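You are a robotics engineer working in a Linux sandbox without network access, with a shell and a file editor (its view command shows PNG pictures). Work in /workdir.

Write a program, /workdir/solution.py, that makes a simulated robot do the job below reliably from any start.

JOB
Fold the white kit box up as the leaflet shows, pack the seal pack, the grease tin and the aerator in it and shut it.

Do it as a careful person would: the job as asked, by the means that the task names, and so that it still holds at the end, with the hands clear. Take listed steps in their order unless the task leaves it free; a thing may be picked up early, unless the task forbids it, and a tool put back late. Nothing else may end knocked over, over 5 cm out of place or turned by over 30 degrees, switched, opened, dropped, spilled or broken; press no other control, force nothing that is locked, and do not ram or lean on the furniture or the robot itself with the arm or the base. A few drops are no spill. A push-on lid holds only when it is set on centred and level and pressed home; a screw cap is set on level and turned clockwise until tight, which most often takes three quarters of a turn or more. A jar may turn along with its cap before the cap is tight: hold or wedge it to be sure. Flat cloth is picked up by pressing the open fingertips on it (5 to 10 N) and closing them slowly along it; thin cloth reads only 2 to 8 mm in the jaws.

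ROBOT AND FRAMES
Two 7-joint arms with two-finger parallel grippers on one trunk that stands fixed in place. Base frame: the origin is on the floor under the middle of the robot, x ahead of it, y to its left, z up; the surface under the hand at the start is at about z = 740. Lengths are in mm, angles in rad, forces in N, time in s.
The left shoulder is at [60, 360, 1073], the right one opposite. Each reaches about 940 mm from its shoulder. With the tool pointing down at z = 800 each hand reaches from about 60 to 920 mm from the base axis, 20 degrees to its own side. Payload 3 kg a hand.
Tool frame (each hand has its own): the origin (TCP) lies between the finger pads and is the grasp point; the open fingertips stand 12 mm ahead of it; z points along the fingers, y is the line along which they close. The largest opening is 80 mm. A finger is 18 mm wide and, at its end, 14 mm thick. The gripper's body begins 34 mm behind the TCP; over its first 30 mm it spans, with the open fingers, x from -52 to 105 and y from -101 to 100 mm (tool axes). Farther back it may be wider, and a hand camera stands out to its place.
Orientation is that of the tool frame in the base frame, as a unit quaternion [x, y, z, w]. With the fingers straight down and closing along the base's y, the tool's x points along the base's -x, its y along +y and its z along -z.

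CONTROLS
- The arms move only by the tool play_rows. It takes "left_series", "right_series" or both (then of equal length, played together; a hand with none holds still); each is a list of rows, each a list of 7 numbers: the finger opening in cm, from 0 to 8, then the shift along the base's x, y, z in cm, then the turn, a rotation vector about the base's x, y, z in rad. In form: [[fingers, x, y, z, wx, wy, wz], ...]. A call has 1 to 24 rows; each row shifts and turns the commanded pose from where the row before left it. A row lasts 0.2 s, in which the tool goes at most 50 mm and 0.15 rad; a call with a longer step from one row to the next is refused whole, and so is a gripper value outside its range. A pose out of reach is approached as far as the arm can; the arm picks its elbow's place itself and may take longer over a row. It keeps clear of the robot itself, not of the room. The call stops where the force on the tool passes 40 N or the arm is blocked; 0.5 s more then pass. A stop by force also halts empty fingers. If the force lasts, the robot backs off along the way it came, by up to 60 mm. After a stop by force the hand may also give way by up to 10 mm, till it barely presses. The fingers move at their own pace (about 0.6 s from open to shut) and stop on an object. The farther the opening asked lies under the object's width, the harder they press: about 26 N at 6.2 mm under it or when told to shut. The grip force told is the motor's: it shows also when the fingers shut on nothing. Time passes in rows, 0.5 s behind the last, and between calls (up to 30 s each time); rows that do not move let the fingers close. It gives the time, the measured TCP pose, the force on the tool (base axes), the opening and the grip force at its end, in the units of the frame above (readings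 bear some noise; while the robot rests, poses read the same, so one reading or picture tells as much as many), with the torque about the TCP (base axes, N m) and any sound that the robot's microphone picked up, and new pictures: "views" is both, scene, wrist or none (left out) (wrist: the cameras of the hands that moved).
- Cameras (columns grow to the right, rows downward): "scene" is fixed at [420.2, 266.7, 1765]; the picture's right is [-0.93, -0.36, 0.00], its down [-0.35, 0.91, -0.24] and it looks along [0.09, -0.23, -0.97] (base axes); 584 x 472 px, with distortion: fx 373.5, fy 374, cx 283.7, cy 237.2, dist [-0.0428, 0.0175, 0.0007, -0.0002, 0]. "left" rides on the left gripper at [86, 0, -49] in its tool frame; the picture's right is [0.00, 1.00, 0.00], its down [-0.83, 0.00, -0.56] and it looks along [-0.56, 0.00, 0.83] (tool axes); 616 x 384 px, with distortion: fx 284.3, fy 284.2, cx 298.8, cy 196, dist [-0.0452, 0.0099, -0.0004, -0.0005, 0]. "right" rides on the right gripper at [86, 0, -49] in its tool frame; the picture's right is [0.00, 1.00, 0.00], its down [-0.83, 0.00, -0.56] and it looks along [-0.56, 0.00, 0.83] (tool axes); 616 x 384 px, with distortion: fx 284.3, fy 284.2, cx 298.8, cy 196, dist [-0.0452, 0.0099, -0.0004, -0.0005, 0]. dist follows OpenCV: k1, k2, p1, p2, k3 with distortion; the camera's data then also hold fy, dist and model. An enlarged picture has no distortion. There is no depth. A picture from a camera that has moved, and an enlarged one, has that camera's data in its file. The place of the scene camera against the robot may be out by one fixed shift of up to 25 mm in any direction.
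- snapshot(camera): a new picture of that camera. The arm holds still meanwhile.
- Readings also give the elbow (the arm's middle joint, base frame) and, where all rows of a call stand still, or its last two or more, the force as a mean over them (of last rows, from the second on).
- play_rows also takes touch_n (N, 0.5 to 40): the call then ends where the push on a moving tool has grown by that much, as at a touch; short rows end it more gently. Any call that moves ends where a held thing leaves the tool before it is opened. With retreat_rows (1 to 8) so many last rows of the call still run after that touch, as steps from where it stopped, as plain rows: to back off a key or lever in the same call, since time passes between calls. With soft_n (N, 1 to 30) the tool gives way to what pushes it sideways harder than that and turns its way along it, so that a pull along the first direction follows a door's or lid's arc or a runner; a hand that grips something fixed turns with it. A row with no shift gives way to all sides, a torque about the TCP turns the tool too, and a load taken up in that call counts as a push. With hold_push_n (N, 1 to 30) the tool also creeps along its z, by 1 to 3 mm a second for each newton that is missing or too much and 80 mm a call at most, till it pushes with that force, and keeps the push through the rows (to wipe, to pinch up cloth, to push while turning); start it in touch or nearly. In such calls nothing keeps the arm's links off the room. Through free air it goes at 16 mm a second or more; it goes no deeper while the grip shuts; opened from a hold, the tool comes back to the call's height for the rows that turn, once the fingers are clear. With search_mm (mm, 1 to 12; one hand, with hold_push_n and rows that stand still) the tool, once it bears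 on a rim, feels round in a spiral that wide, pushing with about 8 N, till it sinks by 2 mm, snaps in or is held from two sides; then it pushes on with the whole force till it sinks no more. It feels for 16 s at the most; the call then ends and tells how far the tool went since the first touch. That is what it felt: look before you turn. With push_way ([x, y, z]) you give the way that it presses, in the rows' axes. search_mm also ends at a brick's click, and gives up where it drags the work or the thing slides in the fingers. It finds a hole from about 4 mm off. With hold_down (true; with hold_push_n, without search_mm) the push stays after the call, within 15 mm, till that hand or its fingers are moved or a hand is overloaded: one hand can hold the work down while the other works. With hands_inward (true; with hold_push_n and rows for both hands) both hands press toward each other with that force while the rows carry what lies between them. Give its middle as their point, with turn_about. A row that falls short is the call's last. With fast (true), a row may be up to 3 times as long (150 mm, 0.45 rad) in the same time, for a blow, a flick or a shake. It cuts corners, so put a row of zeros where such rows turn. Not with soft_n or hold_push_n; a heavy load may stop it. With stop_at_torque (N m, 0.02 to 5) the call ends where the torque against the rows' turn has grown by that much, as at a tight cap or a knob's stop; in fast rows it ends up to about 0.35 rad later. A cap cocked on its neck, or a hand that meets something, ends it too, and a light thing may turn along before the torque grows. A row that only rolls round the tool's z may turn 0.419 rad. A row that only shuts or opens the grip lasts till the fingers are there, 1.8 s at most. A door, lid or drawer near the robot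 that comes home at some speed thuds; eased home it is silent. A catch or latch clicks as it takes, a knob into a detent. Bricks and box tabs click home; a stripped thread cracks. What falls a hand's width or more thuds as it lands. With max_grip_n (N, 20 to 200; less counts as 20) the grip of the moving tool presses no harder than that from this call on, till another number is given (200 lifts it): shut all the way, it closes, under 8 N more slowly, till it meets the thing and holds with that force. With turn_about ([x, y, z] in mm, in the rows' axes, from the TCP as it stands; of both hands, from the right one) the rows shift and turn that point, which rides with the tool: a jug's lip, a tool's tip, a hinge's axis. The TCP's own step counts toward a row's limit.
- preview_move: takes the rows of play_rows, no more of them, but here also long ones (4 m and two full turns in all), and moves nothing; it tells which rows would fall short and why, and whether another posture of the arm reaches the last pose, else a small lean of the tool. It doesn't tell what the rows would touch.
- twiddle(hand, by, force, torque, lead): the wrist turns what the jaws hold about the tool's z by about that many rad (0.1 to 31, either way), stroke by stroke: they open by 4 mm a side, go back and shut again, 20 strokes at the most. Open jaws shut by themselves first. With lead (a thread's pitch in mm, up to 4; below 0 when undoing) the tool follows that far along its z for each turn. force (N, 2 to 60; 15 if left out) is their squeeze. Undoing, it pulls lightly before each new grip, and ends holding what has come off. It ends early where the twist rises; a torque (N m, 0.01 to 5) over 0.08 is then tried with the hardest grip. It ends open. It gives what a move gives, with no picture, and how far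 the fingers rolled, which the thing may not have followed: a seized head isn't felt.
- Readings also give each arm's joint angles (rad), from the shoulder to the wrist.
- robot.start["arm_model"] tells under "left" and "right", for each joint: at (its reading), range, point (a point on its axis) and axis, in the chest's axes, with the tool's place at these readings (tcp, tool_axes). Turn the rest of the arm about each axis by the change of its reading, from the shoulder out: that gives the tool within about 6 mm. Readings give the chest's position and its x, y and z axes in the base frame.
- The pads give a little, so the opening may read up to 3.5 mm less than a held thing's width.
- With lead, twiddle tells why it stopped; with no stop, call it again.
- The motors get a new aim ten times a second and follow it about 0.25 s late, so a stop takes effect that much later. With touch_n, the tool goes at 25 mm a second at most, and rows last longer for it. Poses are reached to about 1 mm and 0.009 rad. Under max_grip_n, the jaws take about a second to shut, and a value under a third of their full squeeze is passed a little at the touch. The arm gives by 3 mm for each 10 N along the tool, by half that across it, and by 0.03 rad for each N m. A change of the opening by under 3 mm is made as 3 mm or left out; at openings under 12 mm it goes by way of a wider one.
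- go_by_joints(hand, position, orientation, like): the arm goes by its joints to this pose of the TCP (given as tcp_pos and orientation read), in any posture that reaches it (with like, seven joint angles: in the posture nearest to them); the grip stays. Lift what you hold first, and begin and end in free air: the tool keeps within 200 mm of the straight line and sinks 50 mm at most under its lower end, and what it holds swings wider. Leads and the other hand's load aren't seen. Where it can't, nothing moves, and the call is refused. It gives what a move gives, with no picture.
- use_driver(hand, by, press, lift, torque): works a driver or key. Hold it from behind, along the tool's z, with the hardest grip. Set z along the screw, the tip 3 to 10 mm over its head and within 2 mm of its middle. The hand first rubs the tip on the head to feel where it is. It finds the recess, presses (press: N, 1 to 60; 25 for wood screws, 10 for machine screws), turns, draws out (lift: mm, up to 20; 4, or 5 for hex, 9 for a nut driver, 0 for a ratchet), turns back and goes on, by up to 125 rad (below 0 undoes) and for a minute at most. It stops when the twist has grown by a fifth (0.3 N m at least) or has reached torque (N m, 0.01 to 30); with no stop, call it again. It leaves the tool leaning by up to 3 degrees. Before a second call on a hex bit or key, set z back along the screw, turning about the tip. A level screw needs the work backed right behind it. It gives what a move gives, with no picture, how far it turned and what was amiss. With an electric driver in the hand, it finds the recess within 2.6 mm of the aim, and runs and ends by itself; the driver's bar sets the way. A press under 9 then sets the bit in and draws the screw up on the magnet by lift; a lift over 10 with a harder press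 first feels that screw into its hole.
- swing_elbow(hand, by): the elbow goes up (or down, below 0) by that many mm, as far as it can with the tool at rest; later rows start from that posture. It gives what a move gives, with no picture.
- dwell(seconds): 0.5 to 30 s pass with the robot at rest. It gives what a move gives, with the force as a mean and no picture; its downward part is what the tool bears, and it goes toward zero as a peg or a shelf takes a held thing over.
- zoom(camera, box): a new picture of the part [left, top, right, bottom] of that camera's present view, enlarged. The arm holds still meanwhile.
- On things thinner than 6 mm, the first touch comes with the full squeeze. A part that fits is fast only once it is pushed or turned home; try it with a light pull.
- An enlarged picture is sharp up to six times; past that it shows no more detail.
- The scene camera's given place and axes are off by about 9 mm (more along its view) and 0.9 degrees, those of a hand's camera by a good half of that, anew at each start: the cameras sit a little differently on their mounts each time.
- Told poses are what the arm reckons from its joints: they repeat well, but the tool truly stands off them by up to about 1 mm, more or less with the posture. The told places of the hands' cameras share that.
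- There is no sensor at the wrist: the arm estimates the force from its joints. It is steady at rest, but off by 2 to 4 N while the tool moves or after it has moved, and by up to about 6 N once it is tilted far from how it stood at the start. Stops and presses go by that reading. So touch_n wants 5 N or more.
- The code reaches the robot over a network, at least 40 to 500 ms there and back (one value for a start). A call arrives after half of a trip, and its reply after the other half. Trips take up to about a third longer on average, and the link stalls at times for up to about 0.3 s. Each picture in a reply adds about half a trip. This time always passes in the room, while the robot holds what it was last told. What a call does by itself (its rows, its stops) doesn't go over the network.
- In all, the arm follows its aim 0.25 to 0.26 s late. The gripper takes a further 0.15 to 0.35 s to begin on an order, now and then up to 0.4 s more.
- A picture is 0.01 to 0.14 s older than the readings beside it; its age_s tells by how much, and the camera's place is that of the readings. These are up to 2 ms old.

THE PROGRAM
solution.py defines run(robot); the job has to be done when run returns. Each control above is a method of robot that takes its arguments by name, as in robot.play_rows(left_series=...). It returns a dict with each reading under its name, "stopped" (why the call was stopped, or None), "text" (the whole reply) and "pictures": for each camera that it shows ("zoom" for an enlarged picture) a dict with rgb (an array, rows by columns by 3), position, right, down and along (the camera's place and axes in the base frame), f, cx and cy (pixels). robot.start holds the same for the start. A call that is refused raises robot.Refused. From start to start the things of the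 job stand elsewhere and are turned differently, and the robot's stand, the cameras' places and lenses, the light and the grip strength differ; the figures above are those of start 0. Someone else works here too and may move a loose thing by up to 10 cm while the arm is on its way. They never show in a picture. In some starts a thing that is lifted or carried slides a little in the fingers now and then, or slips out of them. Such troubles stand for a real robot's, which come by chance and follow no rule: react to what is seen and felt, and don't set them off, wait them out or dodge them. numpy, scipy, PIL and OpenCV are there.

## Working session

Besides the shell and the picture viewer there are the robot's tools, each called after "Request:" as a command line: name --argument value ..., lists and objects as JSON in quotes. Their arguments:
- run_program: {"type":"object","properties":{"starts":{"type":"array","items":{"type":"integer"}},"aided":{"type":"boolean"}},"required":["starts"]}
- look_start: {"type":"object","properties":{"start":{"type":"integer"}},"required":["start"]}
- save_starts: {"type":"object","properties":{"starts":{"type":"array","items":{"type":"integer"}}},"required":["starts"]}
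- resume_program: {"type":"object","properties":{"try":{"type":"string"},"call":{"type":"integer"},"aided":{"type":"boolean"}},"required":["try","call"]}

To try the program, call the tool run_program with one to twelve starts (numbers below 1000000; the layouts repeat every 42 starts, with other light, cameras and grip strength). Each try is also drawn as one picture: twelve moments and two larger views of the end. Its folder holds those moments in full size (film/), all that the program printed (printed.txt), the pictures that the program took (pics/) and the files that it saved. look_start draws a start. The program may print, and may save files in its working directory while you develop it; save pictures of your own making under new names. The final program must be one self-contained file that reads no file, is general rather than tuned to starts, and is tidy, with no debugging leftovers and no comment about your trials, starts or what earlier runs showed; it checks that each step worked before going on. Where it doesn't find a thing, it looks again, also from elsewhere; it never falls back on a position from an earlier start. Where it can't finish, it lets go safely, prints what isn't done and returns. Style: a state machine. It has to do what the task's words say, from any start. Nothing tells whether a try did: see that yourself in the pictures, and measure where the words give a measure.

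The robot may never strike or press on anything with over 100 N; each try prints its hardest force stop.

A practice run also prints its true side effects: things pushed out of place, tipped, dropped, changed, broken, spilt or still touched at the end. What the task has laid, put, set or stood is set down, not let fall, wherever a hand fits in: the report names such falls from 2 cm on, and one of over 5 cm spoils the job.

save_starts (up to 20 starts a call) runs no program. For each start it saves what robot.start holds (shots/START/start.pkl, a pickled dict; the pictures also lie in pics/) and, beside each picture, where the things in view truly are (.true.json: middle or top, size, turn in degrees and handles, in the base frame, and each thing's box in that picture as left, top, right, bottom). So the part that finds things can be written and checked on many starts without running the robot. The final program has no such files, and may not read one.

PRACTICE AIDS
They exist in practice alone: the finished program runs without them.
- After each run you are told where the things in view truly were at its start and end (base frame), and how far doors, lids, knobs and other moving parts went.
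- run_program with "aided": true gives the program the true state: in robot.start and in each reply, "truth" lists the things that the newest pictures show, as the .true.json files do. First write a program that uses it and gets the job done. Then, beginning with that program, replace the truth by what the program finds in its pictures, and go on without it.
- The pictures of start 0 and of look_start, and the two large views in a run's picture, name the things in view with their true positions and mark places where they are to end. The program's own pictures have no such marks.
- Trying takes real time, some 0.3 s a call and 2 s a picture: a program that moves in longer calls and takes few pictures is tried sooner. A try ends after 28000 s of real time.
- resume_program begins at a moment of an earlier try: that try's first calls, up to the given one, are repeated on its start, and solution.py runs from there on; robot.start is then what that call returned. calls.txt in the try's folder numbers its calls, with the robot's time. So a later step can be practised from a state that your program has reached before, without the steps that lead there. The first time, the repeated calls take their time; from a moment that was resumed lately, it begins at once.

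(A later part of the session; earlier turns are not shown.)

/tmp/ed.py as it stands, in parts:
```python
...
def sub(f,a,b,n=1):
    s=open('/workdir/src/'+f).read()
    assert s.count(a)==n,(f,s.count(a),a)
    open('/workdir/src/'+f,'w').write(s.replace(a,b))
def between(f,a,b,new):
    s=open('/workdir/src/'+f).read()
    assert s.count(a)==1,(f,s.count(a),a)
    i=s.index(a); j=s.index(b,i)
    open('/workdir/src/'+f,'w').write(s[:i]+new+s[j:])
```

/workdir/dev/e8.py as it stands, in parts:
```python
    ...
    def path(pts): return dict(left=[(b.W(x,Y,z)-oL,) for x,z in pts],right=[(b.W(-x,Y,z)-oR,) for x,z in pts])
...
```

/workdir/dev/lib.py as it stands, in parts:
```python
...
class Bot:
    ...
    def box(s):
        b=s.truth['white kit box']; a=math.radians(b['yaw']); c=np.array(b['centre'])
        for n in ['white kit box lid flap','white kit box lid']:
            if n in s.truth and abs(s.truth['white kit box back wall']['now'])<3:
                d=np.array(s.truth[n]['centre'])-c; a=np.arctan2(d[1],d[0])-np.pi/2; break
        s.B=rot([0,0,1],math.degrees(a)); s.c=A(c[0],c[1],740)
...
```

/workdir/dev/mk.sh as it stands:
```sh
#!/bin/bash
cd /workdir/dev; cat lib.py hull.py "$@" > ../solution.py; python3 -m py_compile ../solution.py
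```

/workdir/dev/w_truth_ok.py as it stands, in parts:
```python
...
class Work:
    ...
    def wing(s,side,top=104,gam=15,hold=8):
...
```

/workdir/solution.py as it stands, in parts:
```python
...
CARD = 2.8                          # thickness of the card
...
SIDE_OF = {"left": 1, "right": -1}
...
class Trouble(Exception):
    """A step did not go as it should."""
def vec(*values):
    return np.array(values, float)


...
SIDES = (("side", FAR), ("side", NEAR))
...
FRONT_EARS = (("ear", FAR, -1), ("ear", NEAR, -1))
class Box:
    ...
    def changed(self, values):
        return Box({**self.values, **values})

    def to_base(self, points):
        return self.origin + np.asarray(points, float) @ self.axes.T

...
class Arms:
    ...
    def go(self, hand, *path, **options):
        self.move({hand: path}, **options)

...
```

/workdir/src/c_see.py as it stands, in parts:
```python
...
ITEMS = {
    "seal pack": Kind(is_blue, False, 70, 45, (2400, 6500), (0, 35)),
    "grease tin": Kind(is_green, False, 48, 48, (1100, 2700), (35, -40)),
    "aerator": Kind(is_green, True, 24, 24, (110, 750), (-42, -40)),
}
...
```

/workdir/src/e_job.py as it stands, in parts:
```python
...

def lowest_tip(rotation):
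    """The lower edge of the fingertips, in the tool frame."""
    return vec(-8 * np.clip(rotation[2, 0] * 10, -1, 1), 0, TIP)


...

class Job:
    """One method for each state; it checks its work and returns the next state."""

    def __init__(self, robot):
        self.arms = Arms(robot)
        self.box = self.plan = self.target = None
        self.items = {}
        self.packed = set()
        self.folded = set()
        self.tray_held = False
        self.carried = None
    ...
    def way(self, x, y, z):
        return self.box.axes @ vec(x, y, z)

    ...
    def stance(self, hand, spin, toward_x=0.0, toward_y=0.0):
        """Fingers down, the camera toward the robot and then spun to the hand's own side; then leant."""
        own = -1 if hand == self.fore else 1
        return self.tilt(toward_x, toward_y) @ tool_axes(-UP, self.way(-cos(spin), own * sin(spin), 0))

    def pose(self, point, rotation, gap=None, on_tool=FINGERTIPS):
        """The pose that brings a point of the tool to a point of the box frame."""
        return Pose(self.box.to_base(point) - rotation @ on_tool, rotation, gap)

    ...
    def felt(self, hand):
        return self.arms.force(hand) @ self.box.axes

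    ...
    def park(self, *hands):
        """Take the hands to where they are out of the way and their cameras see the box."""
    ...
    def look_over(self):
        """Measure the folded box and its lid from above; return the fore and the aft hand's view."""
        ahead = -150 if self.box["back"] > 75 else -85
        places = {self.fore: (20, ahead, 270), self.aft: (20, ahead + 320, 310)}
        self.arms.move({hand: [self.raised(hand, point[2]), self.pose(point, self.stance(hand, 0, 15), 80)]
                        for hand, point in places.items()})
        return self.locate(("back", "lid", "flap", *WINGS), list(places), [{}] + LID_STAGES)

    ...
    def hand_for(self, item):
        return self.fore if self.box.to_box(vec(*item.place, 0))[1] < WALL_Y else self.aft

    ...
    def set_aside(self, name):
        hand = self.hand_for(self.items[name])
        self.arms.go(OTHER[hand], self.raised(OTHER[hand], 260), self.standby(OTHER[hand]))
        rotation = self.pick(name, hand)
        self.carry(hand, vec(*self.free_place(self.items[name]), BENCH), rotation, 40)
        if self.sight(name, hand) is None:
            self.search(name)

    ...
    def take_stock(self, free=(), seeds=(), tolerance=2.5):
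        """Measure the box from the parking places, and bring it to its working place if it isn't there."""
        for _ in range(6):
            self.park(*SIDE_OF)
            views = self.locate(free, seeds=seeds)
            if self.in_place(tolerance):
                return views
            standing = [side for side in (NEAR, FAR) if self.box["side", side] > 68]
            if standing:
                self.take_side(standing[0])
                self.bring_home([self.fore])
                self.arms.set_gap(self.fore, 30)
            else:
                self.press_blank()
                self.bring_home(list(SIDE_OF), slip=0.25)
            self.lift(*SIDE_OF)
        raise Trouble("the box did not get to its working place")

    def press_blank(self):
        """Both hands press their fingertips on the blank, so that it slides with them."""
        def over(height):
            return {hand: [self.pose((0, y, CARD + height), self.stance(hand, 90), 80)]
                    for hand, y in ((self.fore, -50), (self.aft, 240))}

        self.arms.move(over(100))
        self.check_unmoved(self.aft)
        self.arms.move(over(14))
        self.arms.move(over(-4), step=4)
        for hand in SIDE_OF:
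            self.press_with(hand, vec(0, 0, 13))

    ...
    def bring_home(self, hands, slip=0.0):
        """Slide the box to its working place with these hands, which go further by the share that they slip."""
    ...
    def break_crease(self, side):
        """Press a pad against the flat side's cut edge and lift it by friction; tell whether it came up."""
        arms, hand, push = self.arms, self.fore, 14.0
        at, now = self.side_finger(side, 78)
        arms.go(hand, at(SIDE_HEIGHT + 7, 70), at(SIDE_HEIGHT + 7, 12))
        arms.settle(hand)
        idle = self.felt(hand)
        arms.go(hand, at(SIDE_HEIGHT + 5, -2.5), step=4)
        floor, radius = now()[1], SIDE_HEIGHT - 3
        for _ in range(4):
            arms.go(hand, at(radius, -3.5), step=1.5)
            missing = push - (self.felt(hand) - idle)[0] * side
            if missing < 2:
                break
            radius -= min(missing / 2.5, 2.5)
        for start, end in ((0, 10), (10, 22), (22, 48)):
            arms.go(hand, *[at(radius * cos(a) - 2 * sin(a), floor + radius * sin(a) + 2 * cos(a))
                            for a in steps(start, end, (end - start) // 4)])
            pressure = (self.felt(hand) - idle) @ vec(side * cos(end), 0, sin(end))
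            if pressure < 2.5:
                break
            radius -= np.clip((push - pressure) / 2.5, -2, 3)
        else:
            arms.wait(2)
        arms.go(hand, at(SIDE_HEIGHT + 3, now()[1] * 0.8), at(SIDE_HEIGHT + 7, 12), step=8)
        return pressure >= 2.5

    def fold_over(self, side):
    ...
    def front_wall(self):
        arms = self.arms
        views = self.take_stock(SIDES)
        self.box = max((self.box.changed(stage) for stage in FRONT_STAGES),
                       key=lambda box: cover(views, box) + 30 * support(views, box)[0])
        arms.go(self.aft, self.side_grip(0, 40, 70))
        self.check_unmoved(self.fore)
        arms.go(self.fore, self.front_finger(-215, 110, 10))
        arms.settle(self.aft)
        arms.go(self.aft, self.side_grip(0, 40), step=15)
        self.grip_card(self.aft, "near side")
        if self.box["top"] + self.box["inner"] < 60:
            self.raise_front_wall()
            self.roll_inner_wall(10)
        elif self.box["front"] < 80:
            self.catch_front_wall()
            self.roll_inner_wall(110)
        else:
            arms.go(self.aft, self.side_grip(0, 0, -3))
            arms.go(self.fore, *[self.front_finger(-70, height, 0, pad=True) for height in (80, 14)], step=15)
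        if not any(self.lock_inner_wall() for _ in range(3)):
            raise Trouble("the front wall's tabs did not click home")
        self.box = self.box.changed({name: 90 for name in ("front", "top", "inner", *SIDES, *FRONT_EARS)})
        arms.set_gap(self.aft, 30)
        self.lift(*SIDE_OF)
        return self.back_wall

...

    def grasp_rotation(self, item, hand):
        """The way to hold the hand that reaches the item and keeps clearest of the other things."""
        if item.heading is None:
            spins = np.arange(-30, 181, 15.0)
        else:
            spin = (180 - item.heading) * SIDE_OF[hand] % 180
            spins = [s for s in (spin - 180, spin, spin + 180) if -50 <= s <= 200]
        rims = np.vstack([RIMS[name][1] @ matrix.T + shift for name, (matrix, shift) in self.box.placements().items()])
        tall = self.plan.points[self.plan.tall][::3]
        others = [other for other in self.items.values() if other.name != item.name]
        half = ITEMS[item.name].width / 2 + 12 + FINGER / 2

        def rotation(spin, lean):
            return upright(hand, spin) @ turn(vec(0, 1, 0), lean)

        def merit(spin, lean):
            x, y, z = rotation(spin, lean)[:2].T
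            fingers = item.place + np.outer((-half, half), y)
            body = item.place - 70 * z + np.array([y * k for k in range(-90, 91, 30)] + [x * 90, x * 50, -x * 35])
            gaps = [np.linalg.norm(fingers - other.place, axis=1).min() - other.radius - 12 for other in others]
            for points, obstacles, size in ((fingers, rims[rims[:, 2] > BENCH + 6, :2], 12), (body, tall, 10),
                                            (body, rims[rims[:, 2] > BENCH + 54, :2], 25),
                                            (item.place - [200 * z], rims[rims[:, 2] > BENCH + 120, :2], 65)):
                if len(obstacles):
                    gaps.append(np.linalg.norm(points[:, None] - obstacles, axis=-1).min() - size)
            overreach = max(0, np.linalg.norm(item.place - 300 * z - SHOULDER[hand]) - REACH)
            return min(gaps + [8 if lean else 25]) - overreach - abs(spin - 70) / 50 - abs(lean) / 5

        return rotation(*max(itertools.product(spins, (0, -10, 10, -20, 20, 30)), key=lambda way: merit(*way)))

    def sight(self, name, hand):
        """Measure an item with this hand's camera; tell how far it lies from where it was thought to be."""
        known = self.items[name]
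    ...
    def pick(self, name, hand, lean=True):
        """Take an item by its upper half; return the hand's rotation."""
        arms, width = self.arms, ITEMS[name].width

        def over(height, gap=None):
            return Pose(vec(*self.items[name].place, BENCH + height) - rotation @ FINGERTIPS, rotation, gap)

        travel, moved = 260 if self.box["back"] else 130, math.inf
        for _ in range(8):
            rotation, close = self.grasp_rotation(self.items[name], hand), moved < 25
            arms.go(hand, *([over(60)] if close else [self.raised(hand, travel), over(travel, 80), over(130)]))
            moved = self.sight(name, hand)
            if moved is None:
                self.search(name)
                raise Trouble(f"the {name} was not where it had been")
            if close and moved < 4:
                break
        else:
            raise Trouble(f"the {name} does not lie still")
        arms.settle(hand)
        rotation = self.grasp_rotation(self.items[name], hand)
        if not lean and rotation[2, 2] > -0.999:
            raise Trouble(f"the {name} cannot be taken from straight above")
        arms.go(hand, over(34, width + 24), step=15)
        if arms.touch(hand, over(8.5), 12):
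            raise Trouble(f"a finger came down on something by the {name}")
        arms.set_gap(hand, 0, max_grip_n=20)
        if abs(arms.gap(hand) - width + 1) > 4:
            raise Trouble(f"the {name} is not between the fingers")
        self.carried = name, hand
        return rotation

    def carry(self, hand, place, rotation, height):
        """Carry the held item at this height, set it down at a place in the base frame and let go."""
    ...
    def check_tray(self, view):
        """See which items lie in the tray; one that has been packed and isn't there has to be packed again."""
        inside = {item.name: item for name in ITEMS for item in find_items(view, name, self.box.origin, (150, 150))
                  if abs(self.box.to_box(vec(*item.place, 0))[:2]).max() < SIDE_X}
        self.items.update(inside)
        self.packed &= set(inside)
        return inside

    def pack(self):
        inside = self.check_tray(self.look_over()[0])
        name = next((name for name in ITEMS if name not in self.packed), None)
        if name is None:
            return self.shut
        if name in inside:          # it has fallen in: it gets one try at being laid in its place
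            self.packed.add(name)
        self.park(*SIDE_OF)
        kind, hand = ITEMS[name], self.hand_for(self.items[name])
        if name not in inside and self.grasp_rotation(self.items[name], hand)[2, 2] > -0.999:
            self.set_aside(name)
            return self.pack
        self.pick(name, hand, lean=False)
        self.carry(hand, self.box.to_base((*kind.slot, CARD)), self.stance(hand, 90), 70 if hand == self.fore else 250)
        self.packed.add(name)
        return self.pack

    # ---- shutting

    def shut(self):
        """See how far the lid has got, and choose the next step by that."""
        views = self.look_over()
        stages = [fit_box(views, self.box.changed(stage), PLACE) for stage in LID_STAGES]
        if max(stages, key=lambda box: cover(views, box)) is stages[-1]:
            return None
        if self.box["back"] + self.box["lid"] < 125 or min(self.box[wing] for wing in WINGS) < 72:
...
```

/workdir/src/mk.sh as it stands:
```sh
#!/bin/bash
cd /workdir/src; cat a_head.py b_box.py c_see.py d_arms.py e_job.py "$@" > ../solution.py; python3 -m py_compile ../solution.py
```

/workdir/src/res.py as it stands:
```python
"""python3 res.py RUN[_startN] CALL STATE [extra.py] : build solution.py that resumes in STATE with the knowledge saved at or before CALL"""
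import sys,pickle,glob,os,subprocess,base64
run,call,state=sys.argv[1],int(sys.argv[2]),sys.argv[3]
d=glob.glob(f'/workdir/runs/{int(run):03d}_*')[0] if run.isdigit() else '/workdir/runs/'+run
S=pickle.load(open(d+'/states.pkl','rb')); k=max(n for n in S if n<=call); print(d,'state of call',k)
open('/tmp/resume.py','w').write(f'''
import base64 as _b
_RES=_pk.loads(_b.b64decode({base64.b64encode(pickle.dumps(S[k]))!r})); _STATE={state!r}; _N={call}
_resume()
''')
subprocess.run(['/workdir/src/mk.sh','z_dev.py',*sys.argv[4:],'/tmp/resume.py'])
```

Request:
resume_program --try "094_start77" --call 132 --aided true

```text
start 77: the program ran to its end; ended at 355 s after 176 calls; force stops 3, the hardest at 40 N; side effects: none; picture: runs/095_start77/film.png
truly, at the start (base frame, mm): white kit box middle [513.0, 67.0, 741.0], turned -152.0 degrees; seal pack middle [571.0, 311.0, 750.0], turned 146.0 degrees; white kit box inside top [514.0, 65.0, 743.0], turned -152.0 degrees; grease tin middle [525.0, 423.0, 750.0], turned -28.0 degrees; aerator middle [454.0, -257.0, 749.0], turned 136.0 degrees; white kit box right back ear middle [467.0, -93.0, 741.0], turned to 0.0 degrees (shut 90.0, open 0.0); white kit box back wall middle [570.0, -40.0, 741.0], turned to -0.0 degrees (shut 90.0, open 0.0); white kit box right side middle [411.0, 13.0, 741.0], turned to 0.0 degrees (shut 90.0, open 0.0); white kit box right lid wing middle [531.0, -194.0, 741.0], turned to 0.0 degrees (shut 90.0, open 0.0); white kit box lid middle [623.0, -142.0, 741.0], turned to 0.0 degrees (shut 90.0, open 0.0); white kit box left back ear middle [672.0, 14.0, 741.0], turned to 0.0 degrees (shut 90.0, open 0.0); white kit box left front ear middle [558.0, 229.0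, 741.0], turned to -0.0 degrees (shut 90.0, open 0.0); white kit box right front ear middle [354.0, 121.0, 741.0], turned to -0.0 degrees (shut 90.0, open 0.0); white kit box left side middle [616.0, 121.0, 741.0], turned to 0.0 degrees (shut 90.0, open 0.0); white kit box front wall middle [457.0, 174.0, 741.0], turned to -0.0 degrees (shut 90.0, open 0.0); white kit box inner wall middle [432.0, 222.0, 741.0], turned to 0.0 degrees (shut 90.0, open 0.0)
truly, at the end (base frame, mm): white kit box middle [523.0, 83.0, 742.0], turned -175.0 degrees; white kit box inside top [523.0, 81.0, 743.0], turned -175.0 degrees; aerator middle [461.0, -349.0, 749.0], turned 136.0 degrees; white kit box lid middle [543.0, -153.0, 741.0], turned to 0.0 degrees (shut 90.0, open 0.0); white kit box front wall middle [512.0, 203.0, 742.0], turned to 0.0 degrees (shut 90.0, open 0.0); white kit box right lid wing middle [438.0, -165.0, 742.0], turned to 0.1 degrees (shut 90.0, open 0.0); white kit box lid flap middle [552.0, -263.0, 742.0], turned to 0.1 degrees (shut 90.0, open 0.0); white kit box right side middle [408.0, 73.0, 742.0], turned to 0.0 degrees (shut 90.0, open 0.0); white kit box left lid wing middle [649.0, -147.0, 742.0], turned to 0.1 degrees (shut 90.0, open 0.0); white kit box back wall middle [533.0, -38.0, 742.0], turned to -0.0 degrees (shut 90.0, open 0.0); white kit box right front ear middle [397.0, 195.0, 742.0], turned to 0.0 degrees (shut 90.0, open 0.0); white kit box left side middle [638.0, 93.0, 742.0], turned to 0.0 degrees (shut 90.0, open 0.0); white kit box left front ear middle [627.0, 214.0, 742.0], turned to 0.0 degrees (shut 90.0, open 0.0); white kit box right back ear middle [418.0, -47.0, 742.0], turned to 0.0 degrees (shut 90.0, open 0.0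); white kit box left back ear middle [648.0, -27.0, 742.0], turned to 0.0 degrees (shut 90.0, open 0.0); leaflet middle [899.0, 6.0, 873.0], turned -87.0 degrees
truly, parts that move: white kit box right back ear turns from 90 (shut) to 0 (open) degrees: 0 at the start, 0 to 0 on the way, 0 at the end; white kit box back wall turns from 90 (shut) to 0 (open) degrees: -0 at the start, -0 to -0 on the way, -0 at the end; white kit box right side turns from 90 (shut) to 0 (open) degrees: 0 at the start, 0 to 0 on the way, 0 at the end; white kit box right lid wing turns from 90 (shut) to 0 (open) degrees: 0 at the start, 0 to 0.1 on the way, 0.1 at the end; white kit box lid turns from 90 (shut) to 0 (open) degrees: 0 at the start, 0 to 0.1 on the way, 0 at the end; white kit box left back ear turns from 90 (shut) to 0 (open) degrees: 0 at the start, 0 to 0 on the way, 0 at the end; white kit box left front ear turns from 90 (shut) to 0 (open) degrees: -0 at the start, -0 to -0 on the way, 0 at the end; white kit box right front ear turns from 90 (shut) to 0 (open) degrees: -0 at the start, -0 to -0 on the way, 0 at the end
```

```bash
cd /workdir; grep -E 'TRY|##' runs/095_start77/log.txt | sed 's/array//g' | cut -c1-200 | head -50; python3 lg.py 094 -n 80 -s sides -w 150 | grep -B14 -m1 blocked | cut -c1-130; grep -E '^\(156,' runs/094_start80/q.txt
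```

```text
TRY 90 80 0 6 13 1 ok [([-4.4,  1.4, 12.9]), ([-8.8, -1.3, 13.5])] moved 18.0
TRY 90 80 0 6 13 -1 ok [([ 2.2,  2.6, 11.7]), ([ 2.9, -0.9,  9.8])] moved -19.0
TRY 90 80 0 2.5 13 1 ok [([-4.5,  1.1, 12.8]), ([-6.5,  0.4, 10.7])] moved 18.0
TRY 90 80 0 2.5 13 -1 ok [([ 3.9,  1.8, 13.4]), ([ 5. , -2.9, 10.6])] moved -25.0
TRY 90 80 0 6 7 1 ok [([-4. ,  2.6,  8.9]), ([-4.6, -0.6,  9.4])] moved 17.0
TRY 90 80 0 6 7 -1 ok [([2. , 0.8, 5.5]), ([ 3. , -1.8,  6.1])] moved -21.0
TRY 90 0 0 6 13 1 ok [([-5.8,  2.4, 11.6]), ([-6.9,  0.3, 11.4])] moved 32.0
TRY 90 0 0 6 13 -1 ok [([ 5.1,  2.6, 14.5]), ([ 6. , -1.8, 10.8])] moved -32.0
TRY 90 0 20 6 13 1 ok [([-4.3, -0.1,  9.6]), ([-7. ,  0.3, 12.2])] moved 32.0
TRY 90 0 20 6 13 -1 ok [([ 2.4,  4.2, 11.3]), ([ 3.7, -3. ,  9.4])] moved -34.0
TRY 20 50 20 6 13 1 ok [([-5.1,  1.3, 13.2]), ([-7.8, -1.2, 11.2])] moved 32.0
TRY 20 50 20 6 13 -1 ok [([ 3.5,  0. , 11.7]), ([ 3.6,  1.1, 10.2])] moved -34.0
TRY 20 50 0 6 13 1 ok [([-5.7,  3.1, 12.2]), ([-7.2, -2. , 12.8])] moved 30.0
TRY 20 50 0 6 13 -1 ok [([3.4, 1.7, 7.8]), ([4.3, 0.2, 8.5])] moved -27.0
TRY 90 80 0 6 13 1 ok [([-4.3,  2.8, 14. ]), ([-9.3, -2.5, 13.9])] moved 21.0
TRY 90 80 0 6 13 -1 ok [([ 4.6,  1.5, 10.4]), ([ 2. , -0.2,  9.8])] moved -21.0
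## The box is folded, packed and shut.
142 press_with<sides:767 F[0 -1 0] A[5 -1 28]
143 break_crease<sides:1010 F[-1 -3 1] A[5 -2 28]
144 break_crease<sides:1013 F[0 -1 4] A[5 -1 27]
145 break_crease<sides:1016 F[-7 -4 9] A[5 -1 28]
146 break_crease<sides:1016 F[-10 -3 10] A[6 -1 27]
147 break_crease<sides:1016 F[-13 -6 10] A[7 -2 26]
148 break_crease<sides:1016 F[-17 -7 11] A[6 -1 27]
149 break_crease<sides:1022 F[-13 -5 0] A[7 -1 27] lid=2 bw=-2 rs=8
150 break_crease<sides:1022 F[-15 -5 -2] A[9 0 26] box@479,81,748/178/2 lid=4 rs=13
151 break_crease<sides:1022 F[-15 -5 6] A[12 1 26]g78.8 box@483,80,742/178/0 lid=0 bw=0 rs=38
152 break_crease<sides:1029 F[-15 -5 7] A[12 1 26]g78.8
153 break_crease<sides:1030 F[1 -1 1] A[10 2 28]g78.8 rs=18
154 fold_over<sides:1038 F[0 -2 2] A[10 2 27]g78.8
155 fold_over<sides:1040 F[1 -2 1] A[10 1 27]g78.8
156 fold_over<sides:1045 F[0 -3 0] A[0 2 1] box@513,79,742/178/0 rs=73 STOP row 19 (left hand): the arm was blocked (hand on somet
(156, 'fold_over<sides:1045', [[0.459, 0.469, 0.325, 2.388, 0.744, 0.089, -1.573], [0.072, 0.578, 0.527, 2.361, 1.025, 0.093, -2.063]], False)
```

```bash
cd /workdir; python3 - <<'E'
import sys; sys.path.insert(0,'/tmp')
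from ed import *
f='e_job.py'
sub(f,'''        """Both hands press their fingertips on the blank, so that it slides with them."""
        def over(height):
            return {hand: [self.pose((0, y, CARD + height), self.stance(hand, 90), 80)]''','''        """Both hands press their shut fingertips on the blank, so that it slides with them."""
        def over(height):
            return {hand: [self.pose((0, y, CARD + height), self.stance(hand, 90), 0)]''')
sub(f,'''                self.bring_home(list(SIDE_OF), slip=0.25)
''','''                with suppress(Trouble):     # the next look shows how far it got
                    self.bring_home(list(SIDE_OF), slip=0.1)
''')
sub(f,'''        """Press a pad against the flat side's cut edge and lift it by friction; tell whether it came up."""''',
'''        """Press a pad against the flat side's cut edge and lift it by friction.
        Tell whether the side came up while the blank stayed where it was."""''')
sub(f,'''        idle = self.felt(hand)
''','''        idle, drag = self.felt(hand), self.felt(self.aft)[0]
''')
sub(f,'''        return pressure >= 2.5
''','''        return pressure >= 2.5 and abs(self.felt(self.aft)[0] - drag) < 3.5
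''')
sub(f,'''        self.box = self.box.changed({name: 90 for name in ("front", "top", "inner", *SIDES, *FRONT_EARS)})
''','''        self.box = self.box.changed({name: 90 for name in ("front", "top", "inner", *SIDES, *FRONT_EARS)})
        self.target = self.target.changed({"x": max(self.target["x"], NEAREST_TRAY)})
''')
sub(f,'''

class Job:''','''
# Any nearer to the robot, the arm can't fold itself enough to get at the lid's near wing.
NEAREST_TRAY = 520


class Job:''')
sub(f,'''    def grasp_rotation(self, item, hand):
        """The way to hold the hand that reaches the item and keeps clearest of the other things."""''','''    def best_grasp(self, item, hand):
        """The hand's rotation that reaches the item and keeps clearest of the other things, and how clear that is."""''')
sub(f,'''        def merit(spin, lean):
            x, y, z = rotation(spin, lean)[:2].T''','''        def room(spin, lean):
            x, y, z = rotation(spin, lean)[:2].T''')
sub(f,'''            return min(gaps + [8 if lean else 25]) - overreach - abs(spin - 70) / 50 - abs(lean) / 5

        return rotation(*max(itertools.product(spins, (0, -10, 10, -20, 20, 30)), key=lambda way: merit(*way)))
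''','''            return min(gaps + [8 if lean else 25]) - overreach

        best = max(itertools.product(spins, (0, -10, 10, -20, 20, 30)),
                   key=lambda way: room(*way) - abs(way[0] - 70) / 50 - abs(way[1]) / 5)
        return rotation(*best), room(*best)
''')
sub(f,'''            rotation, close = self.grasp_rotation(self.items[name], hand), moved < 25
''','''            rotation, close = self.best_grasp(self.items[name], hand)[0], moved < 25
''')
sub(f,'''        rotation = self.grasp_rotation(self.items[name], hand)
        if not lean and rotation[2, 2] > -0.999:
            raise Trouble(f"the {name} cannot be taken from straight above")
        arms.go(hand, over(34, width + 24), step=15)
''','''        rotation = self.best_grasp(self.items[name], hand)[0]
        if not lean and leans(rotation):
            raise Trouble(f"the {name} cannot be taken from straight above")
        arms.go(hand, over(58, width + 24), step=15)
''')
sub(f,'''def lowest_tip(rotation):''','''def leans(rotation):
    return rotation[2, 2] > -0.999


def lowest_tip(rotation):''')
between(f,'''    def pack(self):''','''    # ---- shutting''','''    def free_slot(self, name, inside):
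        """The item's own place in the tray, or the nearest one that the items in there leave free."""
        kind = ITEMS[name]
        finger = vec(kind.width / 2 + 13, 0, 0)

        def cost(slot):
            overlap = sum(max(0, size + other.radius - np.linalg.norm(self.box.to_base(point)[:2] - other.place))
                          for point, size in ((slot, self.items[name].radius + 4), (slot - finger, 15),
                                              (slot + finger, 15))
                          for other in inside.values() if other.name != name)
            return math.dist(slot[:2], kind.slot) + 20 * overlap

        return min((vec(x, y, CARD) for x in range(-40, 41, 5) for y in range(-45, 36, 5)), key=cost)

    def pack(self):
        inside = self.check_tray(self.look_over()[0])
        name = next((name for name in ITEMS if name not in self.packed), None)
        if name is None:
            return self.shut
        hand = self.hand_for(self.items[name])
        rotation, room = self.best_grasp(self.items[name], hand)
        if name in inside:          # it has fallen in: if the fingers get at it, it gets one try at being laid anew
            self.packed.add(name)
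            if room < 5 or leans(rotation):
                return self.pack
        self.park(*SIDE_OF)
        if leans(rotation):
            self.set_aside(name)
            return self.pack
        self.pick(name, hand, lean=False)
        self.carry(hand, self.box.to_base(self.free_slot(name, inside)), self.stance(hand, 90),
                   70 if hand == self.fore else 250)
        self.packed.add(name)
        return self.pack

''')
sub('c_see.py','(110, 750), (-42, -40))','(110, 750), (-40, -40))')
E
cat /tmp/ed.py; grep -n "grasp_rotation" src/*.py; sed -n '/    def pack(self)/,/def shut/p' src/e_job.py | tail -8; cd src; ./mk.sh; awk 'length>120{print FILENAME":"FNR}' ../solution.py; python3 res.py 094_start82 330 pack
```

```text
import sys
def sub(f,a,b,n=1):
    s=open('/workdir/src/'+f).read()
    assert s.count(a)==n,(f,s.count(a),a)
    open('/workdir/src/'+f,'w').write(s.replace(a,b))
def between(f,a,b,new):
    s=open('/workdir/src/'+f).read()
    assert s.count(a)==1,(f,s.count(a),a)
    i=s.index(a); j=s.index(b,i)
    open('/workdir/src/'+f,'w').write(s[:i]+new+s[j:])
        self.carry(hand, self.box.to_base(self.free_slot(name, inside)), self.stance(hand, 90),
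                   70 if hand == self.fore else 250)
        self.packed.add(name)
        return self.pack

    # ---- shutting

    def shut(self):
/workdir/runs/094_start82 state of call 330
```

```bash
cd /workdir; ls; ls src; wc -l src/*.py solution.py; ls runs 2>/dev/null | tail -5; tail -30 solution.py
```

```text
__pycache__
dev
geo.py
lg.py
m0.png
m1.png
mont.py
pics
pl.sh
pr.sh
runs
shots
solution.py
src
start0
summ.py
a_head.py
b_box.py
c_see.py
d_arms.py
dry.py
e_job.py
mk.sh
qq.py
res.py
z_dev.py
    63 src/a_head.py
    99 src/b_box.py
   327 src/c_see.py
   150 src/d_arms.py
    62 src/dry.py
   979 src/e_job.py
    17 src/qq.py
    11 src/res.py
    78 src/z_dev.py
  1700 solution.py
  3486 total
094_start80
094_start81
094_start82
094_start83
095_start77
_saved={}
def _save(s):
    _saved[getattr(s.arms,'n',0)]=dict(box=s.box and s.box.values,mounts={h:m.copy() for h,m in s.arms.mounts.items()},items={n:tuple(i) for n,i in s.items.items()},
      rest={k:_pk.loads(_pk.dumps(v)) for k,v in s.__dict__.items() if k not in('arms','box','plan','target','items') and not callable(v)},target=s.target and s.target.values,
      aim={h:tuple(p) for h,p in s.arms.aim.items()},plan=s.plan and (s.plan.edge,_z.compress(_pk.dumps(s.plan.top))))
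    _pk.dump(_saved,open('states.pkl','wb'))
def _wrap(name):
    f=getattr(Job,name)
    def g(s):
        _w('>>',name,'at',getattr(s.arms,'n',0),'clock',s.arms.readings.get('clock')); _save(s); return f(s)
    g.__name__=name; setattr(Job,name,g)
for _n in STATES: _wrap(_n)
def _resume():
    i=Job.__init__
    def init(s,robot):
        i(s,robot); r=_RES; s.arms.n=_N
        s.box=Box(r['box']); s.target=Box(r['target']); s.arms.mounts.update(r['mounts']); s.items={n:Item(*v) for n,v in r['items'].items()}; s.__dict__.update(r['rest'])
        s.plan=BenchMap.__new__(BenchMap); s.plan.points=level_grid(BenchMap.XS,BenchMap.YS,1)[...,:2]; s.plan.edge=r['plan'][0]; s.plan.top=_pk.loads(_z.decompress(r['plan'][1])); s.plan.bench=s.plan.top; s.plan.tall=~s.plan.top&(s.plan.points[...,0]>s.plan.edge+150)&(abs(s.plan.points[...,1])<480)
        for h,p in r['aim'].items(): s.arms.aim[h]=s.arms.aim[h]._replace(gap=p[2])
        s.survey=getattr(s,_STATE)
        if _STATE=='exp':
            def exp():
                try: return Job.exp(s)
                except Trouble as e: _w('## exp:',e)
            s.survey=exp
    Job.__init__=init

import base64 as _b
_RES=_pk.loads(_b.b64decode(b'gASVegkAAAAAAAB9lCiMA2JveJR9lCiMAXiUjBZudW1weS5fY29yZS5tdWx0aWFycmF5lIwGc2NhbGFylJOUjAVudW1weZSMBWR0eXBllJOUjAJmOJSJiIeUUpQoSwOMATyUTk5OSv////9K/////0sAdJRiQwhAwwLvkU2AQJSGlFKUjAF5lGgGaAxDCDyHwnJfflVAlIaUUpSMA3lhd5RoBmgMQwjU3AycKl9mQJSGlFKUjARzaWRllEsBhpRLWmgaSv////+GlEtajANlYXKUSwFK/////4eUS1poHUr/////Sv////+HlEtaaB1LAUsBh5RLUGgdSv////9LAYeUS1CMBWZyb250lEtajAN0b3CUS1qMBWlubmVylEtajARiYWNrlGgGaAxDCLwMjLukfkJAlIaUUpSMA2xpZJRoBmgMQwiS43j2xpwzQJSGlFKUjAR3aW5nlEsBhpRoBmgMQwhmzbElm/xNQJSGlFKUaC1K/////4aUaAZoDEMIGwaE46v0TECUhpRSlIwEZmxhcJRoBmgMQwg0/aXKC5tJQJSGlFKUdYwGbW91bnRzlH2UKIwEbGVmdJRoBIwMX3JlY29uc3RydWN0lJOUaAeMB25kYXJyYXmUk5RLAIWUQwFilIeUUpQoSwFLBoWUaAmMAmY4lImIh5RSlChLA2gNTk5OSv////9K/////0sAdJRiiUMwJ+OGjf76A8BT6ObgZAMLQADfvkQRiRfADQQ0g0YtcD9/A/8peO2DPy72T3tz4nC/lHSUYowFcmlnaHSUaD5oQEsAhZRoQoeUUpQoSwFLBoWUaEiJQzCD21Et5D8WwNU86VBQ+PO/86OuzJz18D+nIn8qsH5Rvw4ZR2qOzTY/aFBh3fIJgb+UdJRidYwFaXRlbXOUfZQojAlzZWFsIHBhY2uUKGhVaD5oQEsAhZRoQoeUUpQoSwFLAoWUaEiJQxAKgC8UdIqIQO4ZKbt7lHhAlHSUYmgGaAxDCAAcjuDqcV5AlIaUUpRHQETN3IbZ+Kd0lIwKZ3JlYXNlIHRpbpQoaGBoPmhASwCFlGhCh5RSlChLAUsChZRoSIlDEE67fzov7oFA1qXH/L2+ekCUdJRiTkdAOAAAAAAAAHSUjAdhZXJhdG9ylChoaGg+aEBLAIWUaEKHlFKUKEsBSwKFlGhIiUMQBm8Rm8EDgk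D0epYEvf51wJR0lGJOR0AoAAAAAAAAdJR1jARyZXN0lH2UKIwGcGFja2VklI+UjAZmb2xkZWSUj5QojANlYXKUSv////9LAYeUaHZLAUsBh5RodksBSv////+HlIwEd2luZ5RLAYaUjARmbGFwlGh6Sv////+GlGh2Sv////9K/////4eUkIwJdHJheV9oZWxklImMB2NhcnJpZWSUTnWMBnRhcmdldJR9lChoA2gGaAxDCAAAAAAAMIBAlIaUUpRoEktVaBZLtHWMA2FpbZR9lChoPGg+aEBLAIWUaEKHlFKUKEsBSwOFlGhIiUMYAAAAAABwgkAAAAAAAAB5QAAAAAAABJBAlHSUYmg+aEBLAIWUaEKHlFKUKEsBSwNLA4aUaEiJQ0i7wYQAavaSvAAAAAAAAPA/6IeE7fk0/jsAAAAAAADwP0U+e//FwZE85LYeMxBgAzwgWk5NS8QRPFLO/cIzKhQ8AAAAAAAA8L+UdJRiS1CHlGhMaD5oQEsAhZRoQoeUUpQoSwFLA4WUaEiJQxjNzMzMzGyCQGZmZmZm/njAMzMzMzMDkECUdJRiaD5oQEsAhZRoQoeUUpQoSwFLA0sDhpRoSIlDSAByzISDLGc/v57AN+//77/4ccyEgyxnv19P4Jv3/++/AHLMhIMsZ78A3EFhP8jQvgDcQWE/yNC++HHMhIMsZz9gT+Cb9//vv5R0lGJLUIeUdYwEcGxhbpRoBmgMQwgAAAAAAAB5QJSGlFKUQsYDAAB4nO3cPW4TURRHcZtg0VCzBqpIbAE6LFywgShOLIFEPuTYhSUKmgCRXCDlZX+sgC3wEdPDJHPfO3dyfkWUYpL87xylTD49vrkc7Wyfna5Pzjf7B0dny8X+yfrD6v3hcnm4KdunB8vF0dnpxWq5PlqV67Kd3D5Ztk9Oj3ePXJfp6LK8Gs/Ll/K2PJ+Opz/efBt/Lu/2tpPj1eZ88eerHs1flKuvuwf2tuOPZTabvf752+2H6WhV5lcvv1+MR5IkSZIkSZIkSZIkSZIkSZIkSZIkSZIkSZIkSZKkARrrv9mDxR4s9mCxB4s9WOzBYg8We7DYg8UeLPZgsQeLPVjMAWUPFnuw2IPFHiz2YLEHS1wPg9yFPRACM9jjDuzBYg8We7DYg8UeLPZgsQeLPVjswWIPFnuw2IPFHiz2YLEHizVYzMFiDRZ7sNiDxR4s9mCxB4s9WOzBYg8We7DYg8UeLPZgsQeLPVjswWIPFnuw2IPFHiz2YLEHiz1Y7MFiDxZ7sNiDxR4swT2M0pE9WOzBYg8We7DYg8UeLPZgsQeLPVjswWILFnOw2IPFHiz2YLEHiz1Y7MFiDxZ7sNiDxR4s9mCxB4s9WJL2GGzzAfQYVJph9cjfJWeP1j8/TmCLwLdC2BCj93df5V2ApvSsv5de8yUAJ/Xk/pe1OB497l76vKzeySlG3knEZfGnphqLuSzuxCqrm6TJeVeV1SHLEZelHB2ynHFaytEhyxmnpRwdspxxWsrRIcsZp6UcHbKccVrK0SHLGaelHB2ynHFaytEhyxmnpRwdspxxWsbNIcshhyWdXf3XI+lZtWbbgzXbHqzZ9mDNtgdrtj1Ys+2BWt37cMxlOVf3PhxzWsrRve/GnJZydMBwyG0ZN8csZ9yWcXPMcsZxCScHLWccl3By0HLGdfkWRy1HXJducNx0xHnpBoctZ9yXbW/ccsZ92fbGLWccmGxu4HLGgcnmBi5nXJhrbeRyxoW51kYuZ5yYamzocsaJqcaGLmecmHJ06PK2tyWdHbu84WFZdwdPb3ZY0tnR05sdlnR29PR2l+VcHby84WU5Vwcvb3hZztXByxtelnN18PKGlyWdHby84WFJZ9uDNdserNn2YM22B2u2PViz7cGa3fQ/vya9K3K2PVizB/rnBvag3FPhrqy7m9xT4a6su5vcE3VXldEBuzGnddsAGf1Qe3R/DXVG99Kj67dtf1i3pyuODuvRXrfBmCPt8a+nc/WotbOzbpMxdw62RzcP5U5JkiRJkiRJklTXzeTvJ2VV5vu/AIyd7T6UhpR1Lg=='));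 _STATE='pack'; _N=330
_resume()
```

Request:
resume_program --try "094_start82" --call 330 --aided true

```text
start 82: the program ran to its end; ended at 749 s after 76 calls; force stops 0; side effects: none; picture: runs/096_start82/film.png
truly, at the start (base frame, mm): white kit box middle [582.0, 147.0, 741.0], turned -177.0 degrees; seal pack middle [786.0, 392.0, 750.0], turned 121.0 degrees; white kit box inside top [582.0, 145.0, 743.0], turned -177.0 degrees; grease tin middle [563.0, 403.0, 750.0], turned -131.0 degrees; aerator middle [579.0, -304.0, 749.0], turned 81.0 degrees; white kit box right lid wing middle [488.0, -98.0, 741.0], turned to 0.0 degrees (shut 90.0, open 0.0); white kit box right back ear middle [472.0, 21.0, 741.0], turned to 0.0 degrees (shut 90.0, open 0.0); white kit box lid middle [593.0, -89.0, 741.0], turned to 0.0 degrees (shut 90.0, open 0.0); white kit box back wall middle [588.0, 26.0, 741.0], turned to -0.0 degrees (shut 90.0, open 0.0); white kit box right front ear middle [460.0, 263.0, 741.0], turned to -0.0 degrees (shut 90.0, open 0.0); white kit box lid flap middle [599.0, -200.0, 741.0], turned to 0.0 degrees (shut 90.0, open 0.0); white kit box inner wall middle [573.0, 322.0, 741.0], turned to 0.0 degrees (shut 90.0, open 0.0); white kit box wall top middle [574.0, 295.0, 741.0], turned to -0.0 degrees (shut 90.0, open 0.0); white kit box right side middle [466.0, 141.0, 741.0], turned to 0.0 degrees (shut 90.0, open 0.0); white kit box front wall middle [576.0, 267.0, 741.0], turned to -0.0 degrees (shut 90.0, open 0.0); white kit box left lid wing middle [699.0, -87.0, 741.0], turned to 0.0 degrees (shut 90.0, open 0.0)
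truly, at the end (base frame, mm): white kit box inside top [522.0, 93.0, 743.0], turned -178.0 degrees; white kit box wall top middle [519.0, 188.0, 790.0], turned to 85.2 degrees (shut 90.0, open 0.0); white kit box front wall middle [519.0, 191.0, 766.0], turned to 89.4 degrees (shut 90.0, open 0.0); white kit box inner wall middle [519.0, 184.0, 766.0], turned to 93.9 degrees (shut 90.0, open 0.0); white kit box lid flap middle [519.0, 180.0, 767.0], turned to 88.3 degrees (shut 90.0, open 0.0); white kit box lid middle [522.0, 89.0, 788.0], turned to 91.7 degrees (shut 90.0, open 0.0); white kit box left lid wing middle [610.0, 95.0, 769.0], turned to 87.7 degrees (shut 90.0, open 0.0); white kit box left side middle [614.0, 98.0, 766.0], turned to 89.3 degrees (shut 90.0, open 0.0); white kit box back wall middle [526.0, -2.0, 766.0], turned to 89.2 degrees (shut 90.0, open 0.0); white kit box right lid wing middle [435.0, 89.0, 769.0], turned to 87.8 degrees (shut 90.0, open 0.0); white kit box right side middle [431.0, 91.0, 766.0], turned to 89.9 degrees (shut 90.0, open 0.0); leaflet middle [892.0, 35.0, 873.0], turned -97.0 degrees
truly, parts that move: white kit box right lid wing turns from 90 (shut) to 0 (open) degrees: 0 at the start, 0 to 106 on the way, 87.8 at the end; white kit box right back ear turns from 90 (shut) to 0 (open) degrees: 0 at the start, -13.9 to 134.8 on the way, 89.6 at the end; white kit box lid turns from 90 (shut) to 0 (open) degrees: 0 at the start, -1.6 to 91.7 on the way, 91.7 at the end; white kit box back wall turns from 90 (shut) to 0 (open) degrees: -0 at the start, -3.2 to 90.5 on the way, 89.2 at the end; white kit box right front ear turns from 90 (shut) to 0 (open) degrees: -0 at the start, -13.6 to 134.6 on the way,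 89.6 at the end; white kit box lid flap turns from 90 (shut) to 0 (open) degrees: 0 at the start, -15.2 to 106.3 on the way, 88.3 at the end; white kit box inner wall turns from 90 (shut) to 0 (open) degrees: 0 at the start, 0 to 108.7 on the way, 93.9 at the end; white kit box wall top turns from 90 (shut) to 0 (open) degrees: -0 at the start, -0 to 97.3 on the way, 85.2 at the end
```

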